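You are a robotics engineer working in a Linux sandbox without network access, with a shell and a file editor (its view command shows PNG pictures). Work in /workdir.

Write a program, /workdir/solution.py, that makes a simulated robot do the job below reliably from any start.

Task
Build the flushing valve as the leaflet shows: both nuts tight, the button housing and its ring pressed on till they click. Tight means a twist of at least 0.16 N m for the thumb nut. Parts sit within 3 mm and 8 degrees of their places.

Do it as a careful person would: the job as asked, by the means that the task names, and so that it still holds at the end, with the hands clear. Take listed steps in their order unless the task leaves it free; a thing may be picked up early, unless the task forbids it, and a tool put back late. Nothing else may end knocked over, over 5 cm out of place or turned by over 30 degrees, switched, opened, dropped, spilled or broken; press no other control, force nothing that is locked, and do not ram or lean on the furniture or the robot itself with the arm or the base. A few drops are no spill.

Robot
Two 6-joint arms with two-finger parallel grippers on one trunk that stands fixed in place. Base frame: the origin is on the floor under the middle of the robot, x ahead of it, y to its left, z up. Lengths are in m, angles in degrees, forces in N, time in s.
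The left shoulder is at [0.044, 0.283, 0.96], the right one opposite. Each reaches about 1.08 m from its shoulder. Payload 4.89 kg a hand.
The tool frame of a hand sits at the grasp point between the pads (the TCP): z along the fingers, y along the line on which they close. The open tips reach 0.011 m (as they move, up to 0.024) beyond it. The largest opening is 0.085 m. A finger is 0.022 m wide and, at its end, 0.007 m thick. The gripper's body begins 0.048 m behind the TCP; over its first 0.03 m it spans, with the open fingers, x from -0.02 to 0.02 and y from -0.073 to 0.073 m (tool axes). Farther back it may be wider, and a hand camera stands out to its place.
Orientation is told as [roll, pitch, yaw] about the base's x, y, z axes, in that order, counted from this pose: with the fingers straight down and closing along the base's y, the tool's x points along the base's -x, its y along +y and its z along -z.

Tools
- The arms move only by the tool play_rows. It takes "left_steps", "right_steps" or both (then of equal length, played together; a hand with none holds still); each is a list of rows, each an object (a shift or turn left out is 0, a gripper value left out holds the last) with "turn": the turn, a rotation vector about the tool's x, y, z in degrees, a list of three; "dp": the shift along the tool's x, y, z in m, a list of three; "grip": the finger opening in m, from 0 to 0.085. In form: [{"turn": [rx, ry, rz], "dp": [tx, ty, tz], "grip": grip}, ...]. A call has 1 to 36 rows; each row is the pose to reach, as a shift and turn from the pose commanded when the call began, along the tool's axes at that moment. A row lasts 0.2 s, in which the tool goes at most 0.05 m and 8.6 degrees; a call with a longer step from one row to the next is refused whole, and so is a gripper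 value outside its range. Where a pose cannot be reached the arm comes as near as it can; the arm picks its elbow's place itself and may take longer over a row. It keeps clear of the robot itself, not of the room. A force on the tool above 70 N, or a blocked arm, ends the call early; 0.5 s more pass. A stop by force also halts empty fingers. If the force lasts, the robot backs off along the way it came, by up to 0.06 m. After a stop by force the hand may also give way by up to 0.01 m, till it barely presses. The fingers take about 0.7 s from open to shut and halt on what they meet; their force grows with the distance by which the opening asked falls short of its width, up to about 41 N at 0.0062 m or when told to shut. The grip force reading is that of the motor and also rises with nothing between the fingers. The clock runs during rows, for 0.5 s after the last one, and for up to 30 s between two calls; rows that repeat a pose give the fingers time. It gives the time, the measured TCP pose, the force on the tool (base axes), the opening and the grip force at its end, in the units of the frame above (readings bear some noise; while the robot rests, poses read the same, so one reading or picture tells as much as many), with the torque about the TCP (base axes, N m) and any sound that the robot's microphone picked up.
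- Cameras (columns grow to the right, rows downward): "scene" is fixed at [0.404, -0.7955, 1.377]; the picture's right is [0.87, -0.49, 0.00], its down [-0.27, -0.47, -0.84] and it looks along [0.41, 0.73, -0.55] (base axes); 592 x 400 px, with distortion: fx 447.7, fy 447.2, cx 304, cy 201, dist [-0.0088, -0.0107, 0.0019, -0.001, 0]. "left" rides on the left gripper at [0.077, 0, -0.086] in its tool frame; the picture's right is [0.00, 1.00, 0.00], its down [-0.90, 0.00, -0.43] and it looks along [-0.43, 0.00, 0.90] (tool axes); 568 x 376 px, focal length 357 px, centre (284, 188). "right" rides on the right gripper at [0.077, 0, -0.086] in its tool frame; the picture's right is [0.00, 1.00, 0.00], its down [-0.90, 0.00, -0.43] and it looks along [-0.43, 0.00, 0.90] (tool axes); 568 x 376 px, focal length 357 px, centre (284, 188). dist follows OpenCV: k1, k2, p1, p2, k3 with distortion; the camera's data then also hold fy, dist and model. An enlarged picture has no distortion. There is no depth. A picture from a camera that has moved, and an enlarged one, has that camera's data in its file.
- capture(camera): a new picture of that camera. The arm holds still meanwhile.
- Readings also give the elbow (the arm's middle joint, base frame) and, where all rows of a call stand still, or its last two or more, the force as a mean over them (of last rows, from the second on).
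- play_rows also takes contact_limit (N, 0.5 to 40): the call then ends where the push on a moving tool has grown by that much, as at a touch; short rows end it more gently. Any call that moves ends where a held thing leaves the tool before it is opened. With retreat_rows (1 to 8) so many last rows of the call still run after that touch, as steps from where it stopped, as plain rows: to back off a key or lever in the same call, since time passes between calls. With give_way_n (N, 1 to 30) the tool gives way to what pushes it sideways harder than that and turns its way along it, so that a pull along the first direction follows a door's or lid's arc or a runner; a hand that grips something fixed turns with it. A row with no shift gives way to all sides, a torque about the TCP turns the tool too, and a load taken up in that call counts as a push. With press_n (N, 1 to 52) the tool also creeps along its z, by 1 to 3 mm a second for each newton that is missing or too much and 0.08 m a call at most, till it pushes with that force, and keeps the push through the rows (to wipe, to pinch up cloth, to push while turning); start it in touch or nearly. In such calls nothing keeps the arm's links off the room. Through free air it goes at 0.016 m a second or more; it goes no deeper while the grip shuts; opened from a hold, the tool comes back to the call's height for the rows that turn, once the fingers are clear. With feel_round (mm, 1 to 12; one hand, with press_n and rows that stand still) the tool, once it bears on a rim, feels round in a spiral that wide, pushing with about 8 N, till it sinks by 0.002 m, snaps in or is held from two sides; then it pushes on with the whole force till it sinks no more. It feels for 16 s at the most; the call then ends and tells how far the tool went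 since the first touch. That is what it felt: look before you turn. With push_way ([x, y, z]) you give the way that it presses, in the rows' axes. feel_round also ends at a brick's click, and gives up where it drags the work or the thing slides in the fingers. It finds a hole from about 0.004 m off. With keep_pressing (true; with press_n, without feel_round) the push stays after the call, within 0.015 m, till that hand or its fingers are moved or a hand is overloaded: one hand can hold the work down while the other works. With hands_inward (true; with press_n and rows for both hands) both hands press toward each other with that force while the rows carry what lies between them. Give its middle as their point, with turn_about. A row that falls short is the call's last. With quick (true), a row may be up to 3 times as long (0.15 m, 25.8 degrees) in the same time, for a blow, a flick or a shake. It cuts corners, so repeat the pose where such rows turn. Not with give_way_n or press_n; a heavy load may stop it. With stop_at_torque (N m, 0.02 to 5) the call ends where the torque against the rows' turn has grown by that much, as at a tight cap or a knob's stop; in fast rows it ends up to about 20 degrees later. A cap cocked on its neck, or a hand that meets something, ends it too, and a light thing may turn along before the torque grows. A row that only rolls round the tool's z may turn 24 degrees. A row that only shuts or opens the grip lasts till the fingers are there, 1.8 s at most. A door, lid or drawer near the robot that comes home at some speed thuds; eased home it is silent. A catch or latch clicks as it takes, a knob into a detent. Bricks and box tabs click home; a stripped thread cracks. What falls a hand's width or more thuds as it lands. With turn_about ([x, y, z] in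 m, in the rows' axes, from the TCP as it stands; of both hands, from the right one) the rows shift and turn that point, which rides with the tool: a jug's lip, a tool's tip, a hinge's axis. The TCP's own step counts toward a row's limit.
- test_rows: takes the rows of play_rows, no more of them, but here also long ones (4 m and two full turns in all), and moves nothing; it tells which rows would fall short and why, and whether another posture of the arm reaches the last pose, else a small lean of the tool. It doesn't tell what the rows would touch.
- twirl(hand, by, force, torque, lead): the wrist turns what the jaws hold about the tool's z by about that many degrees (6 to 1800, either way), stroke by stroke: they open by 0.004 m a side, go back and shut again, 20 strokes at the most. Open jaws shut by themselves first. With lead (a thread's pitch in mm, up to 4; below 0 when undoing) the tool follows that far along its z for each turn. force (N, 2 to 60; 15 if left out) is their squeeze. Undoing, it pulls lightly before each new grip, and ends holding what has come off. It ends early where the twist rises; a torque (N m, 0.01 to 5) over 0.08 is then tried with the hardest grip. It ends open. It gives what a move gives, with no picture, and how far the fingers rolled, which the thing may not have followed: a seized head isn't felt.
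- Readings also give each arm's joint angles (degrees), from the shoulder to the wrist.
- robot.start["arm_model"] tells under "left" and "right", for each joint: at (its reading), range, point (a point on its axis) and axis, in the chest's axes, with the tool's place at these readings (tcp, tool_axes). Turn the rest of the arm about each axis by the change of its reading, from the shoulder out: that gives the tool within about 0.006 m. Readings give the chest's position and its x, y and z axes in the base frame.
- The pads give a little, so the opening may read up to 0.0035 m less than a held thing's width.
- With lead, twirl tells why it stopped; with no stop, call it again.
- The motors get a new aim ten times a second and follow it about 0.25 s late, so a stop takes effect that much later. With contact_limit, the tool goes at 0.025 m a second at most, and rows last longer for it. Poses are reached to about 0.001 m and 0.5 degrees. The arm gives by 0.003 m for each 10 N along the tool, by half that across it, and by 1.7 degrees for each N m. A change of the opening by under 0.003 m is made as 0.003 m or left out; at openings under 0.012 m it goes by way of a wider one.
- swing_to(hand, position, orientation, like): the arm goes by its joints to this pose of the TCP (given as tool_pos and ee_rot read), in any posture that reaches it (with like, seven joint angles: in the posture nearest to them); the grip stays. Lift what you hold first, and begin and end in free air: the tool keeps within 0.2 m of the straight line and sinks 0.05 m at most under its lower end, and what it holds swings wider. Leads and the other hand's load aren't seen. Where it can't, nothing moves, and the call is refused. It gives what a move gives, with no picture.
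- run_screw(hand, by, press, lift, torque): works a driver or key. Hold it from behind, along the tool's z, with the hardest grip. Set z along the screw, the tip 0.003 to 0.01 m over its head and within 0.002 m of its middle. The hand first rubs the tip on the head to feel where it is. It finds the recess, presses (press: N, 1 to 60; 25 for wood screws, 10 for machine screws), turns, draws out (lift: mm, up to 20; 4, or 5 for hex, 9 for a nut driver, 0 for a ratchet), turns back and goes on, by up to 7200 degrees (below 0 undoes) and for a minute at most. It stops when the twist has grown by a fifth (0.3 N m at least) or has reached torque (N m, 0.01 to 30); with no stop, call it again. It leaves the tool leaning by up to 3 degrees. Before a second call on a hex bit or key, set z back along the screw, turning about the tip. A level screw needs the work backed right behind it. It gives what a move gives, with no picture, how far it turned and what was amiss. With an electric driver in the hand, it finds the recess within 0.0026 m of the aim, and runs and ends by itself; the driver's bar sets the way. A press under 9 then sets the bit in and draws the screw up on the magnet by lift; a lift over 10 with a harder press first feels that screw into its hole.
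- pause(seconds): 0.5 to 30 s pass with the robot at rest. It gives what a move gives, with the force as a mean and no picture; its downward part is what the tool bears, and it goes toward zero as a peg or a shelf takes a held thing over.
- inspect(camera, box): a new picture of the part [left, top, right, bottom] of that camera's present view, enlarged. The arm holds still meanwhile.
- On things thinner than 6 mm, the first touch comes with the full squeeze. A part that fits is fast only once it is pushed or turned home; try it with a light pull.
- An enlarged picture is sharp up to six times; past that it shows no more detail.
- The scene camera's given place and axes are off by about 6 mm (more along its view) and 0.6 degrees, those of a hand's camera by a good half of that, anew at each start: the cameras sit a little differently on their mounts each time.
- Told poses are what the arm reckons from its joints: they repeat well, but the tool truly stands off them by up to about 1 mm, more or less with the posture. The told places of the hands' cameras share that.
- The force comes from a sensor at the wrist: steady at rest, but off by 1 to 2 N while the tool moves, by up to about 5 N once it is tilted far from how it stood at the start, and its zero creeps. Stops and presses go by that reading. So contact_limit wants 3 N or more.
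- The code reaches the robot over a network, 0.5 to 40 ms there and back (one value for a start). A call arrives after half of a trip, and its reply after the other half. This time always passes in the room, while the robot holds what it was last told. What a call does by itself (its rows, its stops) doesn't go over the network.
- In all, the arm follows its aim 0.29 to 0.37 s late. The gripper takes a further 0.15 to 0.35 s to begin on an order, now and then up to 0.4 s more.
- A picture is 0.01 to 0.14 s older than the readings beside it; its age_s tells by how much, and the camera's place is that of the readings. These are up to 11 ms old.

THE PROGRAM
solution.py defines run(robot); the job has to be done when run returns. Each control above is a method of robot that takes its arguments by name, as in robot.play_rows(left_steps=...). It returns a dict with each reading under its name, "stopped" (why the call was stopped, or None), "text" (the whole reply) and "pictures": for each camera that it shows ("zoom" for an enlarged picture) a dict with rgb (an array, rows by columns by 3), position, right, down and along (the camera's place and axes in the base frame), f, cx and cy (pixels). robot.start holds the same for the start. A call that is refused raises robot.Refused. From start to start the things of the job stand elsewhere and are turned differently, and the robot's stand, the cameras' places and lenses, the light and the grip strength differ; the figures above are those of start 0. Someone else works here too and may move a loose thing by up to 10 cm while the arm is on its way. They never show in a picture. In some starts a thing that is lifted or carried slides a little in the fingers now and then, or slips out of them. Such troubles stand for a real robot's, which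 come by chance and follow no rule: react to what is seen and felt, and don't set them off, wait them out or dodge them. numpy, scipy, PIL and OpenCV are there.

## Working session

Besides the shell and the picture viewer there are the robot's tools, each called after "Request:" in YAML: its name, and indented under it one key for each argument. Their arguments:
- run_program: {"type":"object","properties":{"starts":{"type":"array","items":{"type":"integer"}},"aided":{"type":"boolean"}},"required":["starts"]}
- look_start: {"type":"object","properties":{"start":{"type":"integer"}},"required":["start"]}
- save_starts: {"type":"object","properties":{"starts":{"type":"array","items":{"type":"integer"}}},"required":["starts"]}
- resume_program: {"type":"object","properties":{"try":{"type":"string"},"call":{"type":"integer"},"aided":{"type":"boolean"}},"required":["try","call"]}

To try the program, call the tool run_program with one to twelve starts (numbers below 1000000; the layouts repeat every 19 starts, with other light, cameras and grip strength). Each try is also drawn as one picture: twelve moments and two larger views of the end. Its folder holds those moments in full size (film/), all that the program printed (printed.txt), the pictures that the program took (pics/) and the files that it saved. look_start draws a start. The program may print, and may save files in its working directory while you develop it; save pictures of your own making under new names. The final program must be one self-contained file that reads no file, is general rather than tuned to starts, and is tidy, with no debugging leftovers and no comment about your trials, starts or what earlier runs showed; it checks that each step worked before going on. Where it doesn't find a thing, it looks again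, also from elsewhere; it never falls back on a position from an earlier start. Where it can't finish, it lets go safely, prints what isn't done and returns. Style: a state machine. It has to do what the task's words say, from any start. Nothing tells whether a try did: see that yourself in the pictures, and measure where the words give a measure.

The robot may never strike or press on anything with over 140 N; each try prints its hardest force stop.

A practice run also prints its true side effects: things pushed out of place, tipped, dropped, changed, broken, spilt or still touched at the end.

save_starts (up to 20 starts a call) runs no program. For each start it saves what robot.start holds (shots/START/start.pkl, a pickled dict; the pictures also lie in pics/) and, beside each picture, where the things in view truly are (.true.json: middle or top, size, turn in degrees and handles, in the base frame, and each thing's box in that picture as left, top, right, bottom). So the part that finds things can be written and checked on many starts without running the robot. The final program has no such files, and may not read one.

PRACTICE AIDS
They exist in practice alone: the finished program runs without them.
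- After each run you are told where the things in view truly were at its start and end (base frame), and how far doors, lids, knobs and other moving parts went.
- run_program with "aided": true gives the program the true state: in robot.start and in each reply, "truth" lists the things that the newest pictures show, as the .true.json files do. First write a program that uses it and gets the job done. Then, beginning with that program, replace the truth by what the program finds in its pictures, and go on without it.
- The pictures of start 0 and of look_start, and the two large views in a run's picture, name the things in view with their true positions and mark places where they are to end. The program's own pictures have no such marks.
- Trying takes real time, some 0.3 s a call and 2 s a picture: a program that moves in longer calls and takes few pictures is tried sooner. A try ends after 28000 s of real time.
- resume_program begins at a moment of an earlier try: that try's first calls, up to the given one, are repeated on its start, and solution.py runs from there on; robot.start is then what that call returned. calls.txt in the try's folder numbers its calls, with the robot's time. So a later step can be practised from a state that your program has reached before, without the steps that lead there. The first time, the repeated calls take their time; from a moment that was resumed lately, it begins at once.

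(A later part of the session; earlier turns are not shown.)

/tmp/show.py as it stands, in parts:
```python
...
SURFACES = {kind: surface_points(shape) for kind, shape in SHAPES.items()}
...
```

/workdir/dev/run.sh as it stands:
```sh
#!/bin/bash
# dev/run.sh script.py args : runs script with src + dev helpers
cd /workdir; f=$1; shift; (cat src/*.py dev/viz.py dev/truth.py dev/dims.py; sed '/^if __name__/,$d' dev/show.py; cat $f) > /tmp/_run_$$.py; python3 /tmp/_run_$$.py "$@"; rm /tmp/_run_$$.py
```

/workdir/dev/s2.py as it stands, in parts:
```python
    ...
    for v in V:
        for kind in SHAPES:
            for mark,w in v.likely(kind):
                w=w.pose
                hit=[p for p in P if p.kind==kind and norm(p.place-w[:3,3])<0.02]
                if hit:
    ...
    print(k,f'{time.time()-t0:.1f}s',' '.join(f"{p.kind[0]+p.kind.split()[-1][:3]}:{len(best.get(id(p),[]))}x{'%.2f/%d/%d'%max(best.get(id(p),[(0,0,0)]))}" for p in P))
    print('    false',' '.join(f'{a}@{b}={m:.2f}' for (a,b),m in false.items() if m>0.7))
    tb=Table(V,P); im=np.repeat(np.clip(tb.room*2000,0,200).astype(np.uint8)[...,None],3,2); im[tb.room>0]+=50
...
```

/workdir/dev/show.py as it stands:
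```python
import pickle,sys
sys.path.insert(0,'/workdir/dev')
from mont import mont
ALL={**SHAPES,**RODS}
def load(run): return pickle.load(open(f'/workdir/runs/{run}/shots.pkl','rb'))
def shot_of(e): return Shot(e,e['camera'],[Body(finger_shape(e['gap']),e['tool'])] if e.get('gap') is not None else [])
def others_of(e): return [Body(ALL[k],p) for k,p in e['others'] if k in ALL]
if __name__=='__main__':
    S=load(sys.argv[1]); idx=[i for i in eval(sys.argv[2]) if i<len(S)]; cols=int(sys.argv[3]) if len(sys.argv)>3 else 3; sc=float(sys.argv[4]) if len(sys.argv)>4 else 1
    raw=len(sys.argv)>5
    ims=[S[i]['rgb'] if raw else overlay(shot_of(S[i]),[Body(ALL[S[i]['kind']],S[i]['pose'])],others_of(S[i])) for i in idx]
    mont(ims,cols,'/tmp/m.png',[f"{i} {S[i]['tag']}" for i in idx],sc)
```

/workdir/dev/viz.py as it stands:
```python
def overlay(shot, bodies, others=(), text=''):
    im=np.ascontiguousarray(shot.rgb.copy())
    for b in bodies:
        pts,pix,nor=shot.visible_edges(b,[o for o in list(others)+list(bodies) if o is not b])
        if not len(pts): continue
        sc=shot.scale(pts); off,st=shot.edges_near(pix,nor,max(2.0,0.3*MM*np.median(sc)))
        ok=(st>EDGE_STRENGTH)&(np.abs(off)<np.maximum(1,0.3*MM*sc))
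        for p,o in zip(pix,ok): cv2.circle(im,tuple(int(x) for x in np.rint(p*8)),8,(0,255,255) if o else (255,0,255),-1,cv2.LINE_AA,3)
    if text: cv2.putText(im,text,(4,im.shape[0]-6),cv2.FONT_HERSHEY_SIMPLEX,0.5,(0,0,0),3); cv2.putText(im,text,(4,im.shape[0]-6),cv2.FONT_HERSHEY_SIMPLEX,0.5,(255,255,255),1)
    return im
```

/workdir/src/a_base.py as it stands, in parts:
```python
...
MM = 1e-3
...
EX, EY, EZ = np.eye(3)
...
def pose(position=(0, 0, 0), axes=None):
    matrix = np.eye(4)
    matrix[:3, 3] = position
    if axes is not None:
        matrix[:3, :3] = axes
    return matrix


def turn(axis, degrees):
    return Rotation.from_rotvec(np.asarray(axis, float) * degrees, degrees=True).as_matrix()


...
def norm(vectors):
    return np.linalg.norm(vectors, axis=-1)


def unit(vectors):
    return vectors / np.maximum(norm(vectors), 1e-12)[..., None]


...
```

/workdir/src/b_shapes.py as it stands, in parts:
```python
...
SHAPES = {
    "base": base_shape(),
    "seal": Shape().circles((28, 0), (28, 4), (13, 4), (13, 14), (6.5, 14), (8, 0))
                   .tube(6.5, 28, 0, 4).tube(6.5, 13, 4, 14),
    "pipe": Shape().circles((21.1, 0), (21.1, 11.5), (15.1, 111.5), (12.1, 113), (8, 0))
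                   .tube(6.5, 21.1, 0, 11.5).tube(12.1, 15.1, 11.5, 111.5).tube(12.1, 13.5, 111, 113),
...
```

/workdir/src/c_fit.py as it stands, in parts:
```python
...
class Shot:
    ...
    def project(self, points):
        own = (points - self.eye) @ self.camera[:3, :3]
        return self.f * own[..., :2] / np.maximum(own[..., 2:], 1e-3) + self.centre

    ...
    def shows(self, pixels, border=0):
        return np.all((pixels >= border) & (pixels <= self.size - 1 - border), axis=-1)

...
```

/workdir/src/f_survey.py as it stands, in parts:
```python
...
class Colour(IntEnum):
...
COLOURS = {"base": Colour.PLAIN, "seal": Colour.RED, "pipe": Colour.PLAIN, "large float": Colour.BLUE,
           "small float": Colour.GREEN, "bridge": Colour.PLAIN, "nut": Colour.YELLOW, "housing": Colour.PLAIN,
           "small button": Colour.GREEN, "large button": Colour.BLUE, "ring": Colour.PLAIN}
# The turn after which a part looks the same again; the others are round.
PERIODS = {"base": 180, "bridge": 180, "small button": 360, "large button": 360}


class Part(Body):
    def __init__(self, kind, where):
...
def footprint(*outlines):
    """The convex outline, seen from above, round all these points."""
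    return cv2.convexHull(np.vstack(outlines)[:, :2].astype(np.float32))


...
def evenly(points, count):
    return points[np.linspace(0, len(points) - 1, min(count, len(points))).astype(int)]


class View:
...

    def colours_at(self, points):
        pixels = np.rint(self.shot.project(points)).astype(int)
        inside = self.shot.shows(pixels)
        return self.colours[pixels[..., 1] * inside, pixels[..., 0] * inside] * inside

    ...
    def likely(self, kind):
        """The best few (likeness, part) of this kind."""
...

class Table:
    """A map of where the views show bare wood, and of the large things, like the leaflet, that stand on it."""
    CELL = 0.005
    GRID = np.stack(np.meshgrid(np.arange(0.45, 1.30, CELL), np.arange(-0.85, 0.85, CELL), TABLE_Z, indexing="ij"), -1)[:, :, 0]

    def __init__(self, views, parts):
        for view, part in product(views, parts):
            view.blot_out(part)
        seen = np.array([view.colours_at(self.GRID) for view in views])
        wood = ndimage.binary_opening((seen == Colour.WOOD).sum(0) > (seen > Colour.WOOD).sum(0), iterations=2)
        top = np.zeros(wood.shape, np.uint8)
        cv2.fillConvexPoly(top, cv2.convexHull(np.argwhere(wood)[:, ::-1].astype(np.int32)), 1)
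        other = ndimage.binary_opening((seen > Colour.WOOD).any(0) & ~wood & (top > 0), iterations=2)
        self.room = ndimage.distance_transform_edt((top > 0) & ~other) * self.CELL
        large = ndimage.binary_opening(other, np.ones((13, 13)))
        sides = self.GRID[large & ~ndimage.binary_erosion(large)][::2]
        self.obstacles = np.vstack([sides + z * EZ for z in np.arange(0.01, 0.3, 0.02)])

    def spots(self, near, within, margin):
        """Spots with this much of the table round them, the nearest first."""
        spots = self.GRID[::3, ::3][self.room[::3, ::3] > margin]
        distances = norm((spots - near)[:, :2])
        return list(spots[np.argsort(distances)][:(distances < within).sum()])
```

```bash
cd /workdir; python3 - <<'E'
f='src/f_survey.py'; s=open(f).read()
a=s.index('    def colours_at('); b=s.index('class Table:')
s=s[:a]+'''    def at(self, image, points):
        """The image's values where the points show, and 0 for those outside the picture."""
        pixels = np.rint(self.shot.project(points)).astype(int)
        inside = self.shot.shows(pixels)
        return image[pixels[..., 1] * inside, pixels[..., 0] * inside] * inside

    def patches(self):
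        """Masks of the patches that are not wood, with their holes filled."""
        labels, count = ndimage.label(ndimage.binary_closing(self.colours > Colour.WOOD, iterations=2))
        return [ndimage.binary_fill_holes(labels == label) for label in range(1, count + 1) if (labels == label).sum() > 60]

    def likeness(self, patch, points, places):
        """How well a thing with these surface points suits the patch at each place: all on it, with wood all round."""
        rim = footprint(points)[:, 0]
        rim = evenly(np.vstack([np.linspace(a, b, 1 + int(norm(b - a) / MM)) for a, b in zip(rim, np.roll(rim, 1, 0))]), 24)
        outward = unit(rim - rim.mean(0))
        far_side = (places - self.shot.eye)[:, :2] @ outward.T > 0
        rim = places[:, None] + np.pad(rim + 0.009 * outward, ((0, 0), (0, 1)))
        rim[..., 2] += far_side * min(points[:, 2].max(), 0.035)
        on, round_it = self.at(patch, places[:, None] + evenly(points, 60)), self.at(self.colours == Colour.WOOD, rim)
        return on.mean(1) ** 2 * (round_it & ~self.at(patch, rim)).mean(1)

    def suspects(self, patch, kinds):
        """The parts that the patch may show, each where it suits the patch best."""
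        pixels = np.bincount(self.colours[patch], minlength=len(Colour))
        spots = Table.GRID[self.at(patch, Table.GRID)]
        spots = spots[spots[:, 0] < FARTHEST_X]
        for kind in kinds:
            if len(spots) and pixels[COLOURS[kind]] > (0.5 * patch.sum() if COLOURS[kind] == Colour.PLAIN else 30):
                trials = []
                for yaw in range(0, PERIODS.get(kind, 1), 20):
                    axes = turn(EZ, yaw)
                    places = spots - axes @ MIDDLES[kind] * [1, 1, 0]
                    marks = self.likeness(patch, SURFACES[kind] @ axes.T, places)
                    trials.append((marks.max(), pose(places[marks.argmax()], axes)))
                mark, where = max(trials, key=lambda trial: trial[0])
                if mark > 0.5:
                    yield mark, Part(kind, where)


'''+s[b:]
s=s.replace('view.colours_at(self.GRID)','view.at(view.colours, self.GRID)')
s=s.replace('''"large button": 360}
''','''"large button": 360}
MIDDLES = {kind: (points.min(0) + points.max(0)) / 2 for kind, points in SURFACES.items()}
FARTHEST_X = 1.16
''')
open(f,'w').write(s)
f='dev/s2.py'; s=open(f).read()
s=s.replace("""        for kind in SHAPES:
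            for mark,w in v.likely(kind):
                w=w.pose
""","""        for patch in v.patches():
            for mark,w in v.suspects(patch,SHAPES):
                kind=w.kind; w=w.pose
""").replace("if m>0.7","if m>0.5 and b=='-'")
open(f,'w').write(s)
E
dev/run.sh dev/s2.py
```

```text
13 6.5s bbas:3x0.86/7/-8 ssea:2x0.75/2/0 ppip:4x0.77/8/0 lflo:4x1.00/1/0 sflo:5x0.67/4/0 bbri:3x0.56/8/-1 lbut:4x1.00/4/-6 sbut:2x0.59/16/161 nnut:4x0.97/4/0 nnut:3x1.00/3/0 hhou:3x0.90/1/0 rrin:1x0.54/3/0
    false nut@-=0.56 housing@-=0.54 small b@-=0.60 large b@-=0.54
15 6.5s bbas:3x0.83/13/8 ssea:3x0.72/6/0 ppip:1x0.75/2/0 lflo:4x1.00/4/0 sflo:3x0.61/2/0 bbri:0x0.00/0/0 lbut:2x1.00/1/3 sbut:0x0.00/0/0 nnut:2x0.87/4/0 nnut:5x0.97/4/0 hhou:4x0.97/2/0 rrin:2x0.54/4/0
    false base@-=0.51 large f@-=0.51 nut@-=0.58 housing@-=0.54 small b@-=0.64 large b@-=0.55
0 5.2s bbas:3x0.83/11/-7 ssea:3x0.84/8/0 ppip:2x0.75/3/0 lflo:3x1.00/5/0 sflo:3x0.67/0/0 bbri:4x0.74/11/0 lbut:3x0.97/6/1 sbut:1x0.59/16/151 nnut:4x1.00/1/0 nnut:3x0.87/2/0 hhou:3x1.00/5/0 rrin:3x0.69/8/0
    false large f@-=0.51 nut@-=0.58 housing@-=0.54 small b@-=0.67 large b@-=0.54
3 6.9s bbas:2x0.86/13/7 ssea:4x0.72/9/0 ppip:3x0.71/6/0 lflo:5x1.00/5/0 sflo:1x0.69/4/0 bbri:2x0.67/3/-1 lbut:3x0.97/7/-10 sbut:0x0.00/0/0 nnut:3x0.84/4/0 nnut:2x0.84/2/0 hhou:4x0.97/4/0 rrin:3x0.59/2/0
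    false small b@-=0.62 base@-=0.51 housing@-=0.54 nut@-=0.51 large b@-=0.53
4 5.6s bbas:3x0.80/6/-12 ssea:5x0.78/11/0 ppip:3x0.74/7/0 lflo:5x1.00/7/0 sflo:2x0.69/2/0 bbri:0x0.00/0/0 lbut:3x1.00/5/-1 sbut:3x0.61/7/11 nnut:2x0.84/9/0 nnut:5x0.97/9/0 hhou:2x0.97/4/0 rrin:2x0.59/5/0
    false bridge@-=0.51 housing@-=0.52 small b@-=0.62 nut@-=0.54 large b@-=0.51
9 4.7s bbas:3x0.90/4/1 ssea:3x0.78/7/0 ppip:1x0.75/3/0 lflo:3x0.97/3/0 sflo:1x0.56/4/0 bbri:0x0.00/0/0 lbut:3x1.00/3/8 sbut:0x0.00/0/0 nnut:4x0.97/2/0 nnut:1x0.87/3/0 hhou:3x0.90/2/0 rrin:4x0.56/4/0
    false base@-=0.52 seal@-=0.51 nut@-=0.54 housing@-=0.54 small b@-=0.62 ring@-=0.51
12 5.5s bbas:2x0.84/5/-4 ssea:4x0.75/5/0 ppip:3x0.74/2/0 lflo:5x1.00/5/0 sflo:3x0.78/4/0 bbri:1x0.52/6/-8 lbut:5x0.97/7/5 sbut:2x0.56/8/-13 nnut:3x0.90/7/0 nnut:4x1.00/5/0 hhou:3x0.93/2/0 rrin:3x0.59/1/0
    false base@-=0.53 housing@-=0.52 small b@-=0.64 ring@-=0.51 large f@-=0.51 nut@-=0.51 large b@-=0.53
17 5.8s bbas:3x0.83/3/-1 ssea:4x0.78/2/0 ppip:3x0.79/8/0 lflo:4x1.00/7/0 sflo:4x0.78/2/0 bbri:1x0.61/6/0 lbut:2x1.00/3/5 sbut:1x0.56/3/7 nnut:4x0.93/5/0 nnut:6x1.00/3/0 hhou:3x0.93/1/0 rrin:1x0.51/5/0
    false housing@-=0.54 small b@-=0.67 nut@-=0.55
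```

```bash
cd /workdir; python3 - <<'E'
f='src/f_survey.py'; s=open(f).read()
s=s.replace('''        """Masks of the patches that are not wood, with their holes filled."""
        labels, count = ndimage.label(ndimage.binary_closing(self.colours > Colour.WOOD, iterations=2))
        return [ndimage.binary_fill_holes(labels == label) for label in range(1, count + 1) if (labels == label).sum() > 60]
''','''        """Masks of the patches that are not wood, a little widened and with their holes filled."""
        labels, count = ndimage.label(ndimage.binary_dilation(self.colours > Colour.WOOD, np.ones((5, 5))))
        return [ndimage.binary_fill_holes(labels == label) for label in range(1, count + 1) if (labels == label).sum() > 150]
''')
s=s.replace("(0.5 * patch.sum() if","(0.25 * patch.sum() if").replace("rim + 0.009 * outward","rim + 0.011 * outward").replace("if mark > 0.5:","if mark > 0.6:")
open(f,'w').write(s)
E
dev/run.sh dev/s2.py
```

```text
13 6.0s bbas:3x0.93/4/-8 ssea:2x1.00/3/0 ppip:3x0.79/1/0 lflo:4x1.00/6/0 sflo:5x1.00/4/0 bbri:4x0.96/4/-1 lbut:4x1.00/6/14 sbut:5x0.97/5/1 nnut:4x1.00/9/0 nnut:3x1.00/7/0 hhou:3x1.00/7/0 rrin:4x0.97/2/0
    false housing@-=0.71 small b@-=0.62
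15 5.9s bbas:3x0.86/6/8 ssea:4x1.00/4/0 ppip:1x0.75/2/0 lflo:3x1.00/4/0 sflo:3x1.00/4/0 bbri:3x0.74/7/-6 lbut:2x1.00/11/163 sbut:3x0.93/6/-2 nnut:2x1.00/4/0 nnut:5x1.00/8/0 hhou:4x1.00/5/0 rrin:2x0.97/5/0
    false small b@-=0.68
0 5.4s bbas:3x0.86/5/-7 ssea:3x1.00/8/0 ppip:2x0.81/2/0 lflo:3x1.00/12/0 sflo:3x1.00/0/0 bbri:5x1.00/0/0 lbut:3x1.00/6/1 sbut:3x1.00/5/-9 nnut:4x1.00/8/0 nnut:3x1.00/7/0 hhou:3x1.00/10/0 rrin:4x1.00/14/0
    false small b@-=0.64
3 7.1s bbas:2x0.90/7/7 ssea:4x1.00/2/0 ppip:3x0.75/13/0 lflo:5x1.00/9/0 sflo:3x0.93/4/0 bbri:3x0.93/3/-1 lbut:3x1.00/5/10 sbut:3x0.93/2/8 nnut:4x1.00/4/0 nnut:2x1.00/4/0 hhou:4x1.00/5/0 rrin:3x1.00/7/0
    false 
4 5.8s bbas:2x0.83/14/8 ssea:5x1.00/11/0 ppip:3x0.88/7/0 lflo:5x1.00/7/0 sflo:4x0.97/8/0 bbri:3x0.63/2/11 lbut:3x1.00/12/179 sbut:3x0.97/7/11 nnut:2x1.00/5/0 nnut:5x1.00/9/0 hhou:2x1.00/8/0 rrin:2x0.97/8/0
    false 
9 5.4s bbas:3x0.96/4/1 ssea:3x1.00/7/0 ppip:1x0.75/3/0 lflo:3x1.00/4/0 sflo:2x1.00/1/0 bbri:3x0.70/1/-10 lbut:3x1.00/4/8 sbut:3x0.97/1/9 nnut:4x1.00/9/0 nnut:2x1.00/3/0 hhou:3x1.00/5/0 rrin:4x1.00/3/0
    false small b@-=0.68
12 6.3s bbas:2x0.86/17/-4 ssea:4x1.00/7/0 ppip:3x0.79/7/0 lflo:5x1.00/10/0 sflo:3x1.00/3/0 bbri:4x0.76/10/-8 lbut:5x1.00/16/-175 sbut:3x0.93/3/7 nnut:3x1.00/7/0 nnut:4x1.00/8/0 hhou:3x1.00/11/0 rrin:3x1.00/6/0
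    false small b@-=0.60
17 6.5s bbas:4x0.92/8/-1 ssea:4x1.00/4/0 ppip:3x0.79/4/0 lflo:4x1.00/7/0 sflo:5x1.00/9/0 bbri:3x1.00/4/0 lbut:2x1.00/7/5 sbut:1x0.93/3/7 nnut:4x1.00/1/0 nnut:6x1.00/8/0 hhou:3x1.00/6/0 rrin:2x0.90/6/0
    false nut@-=0.68
```

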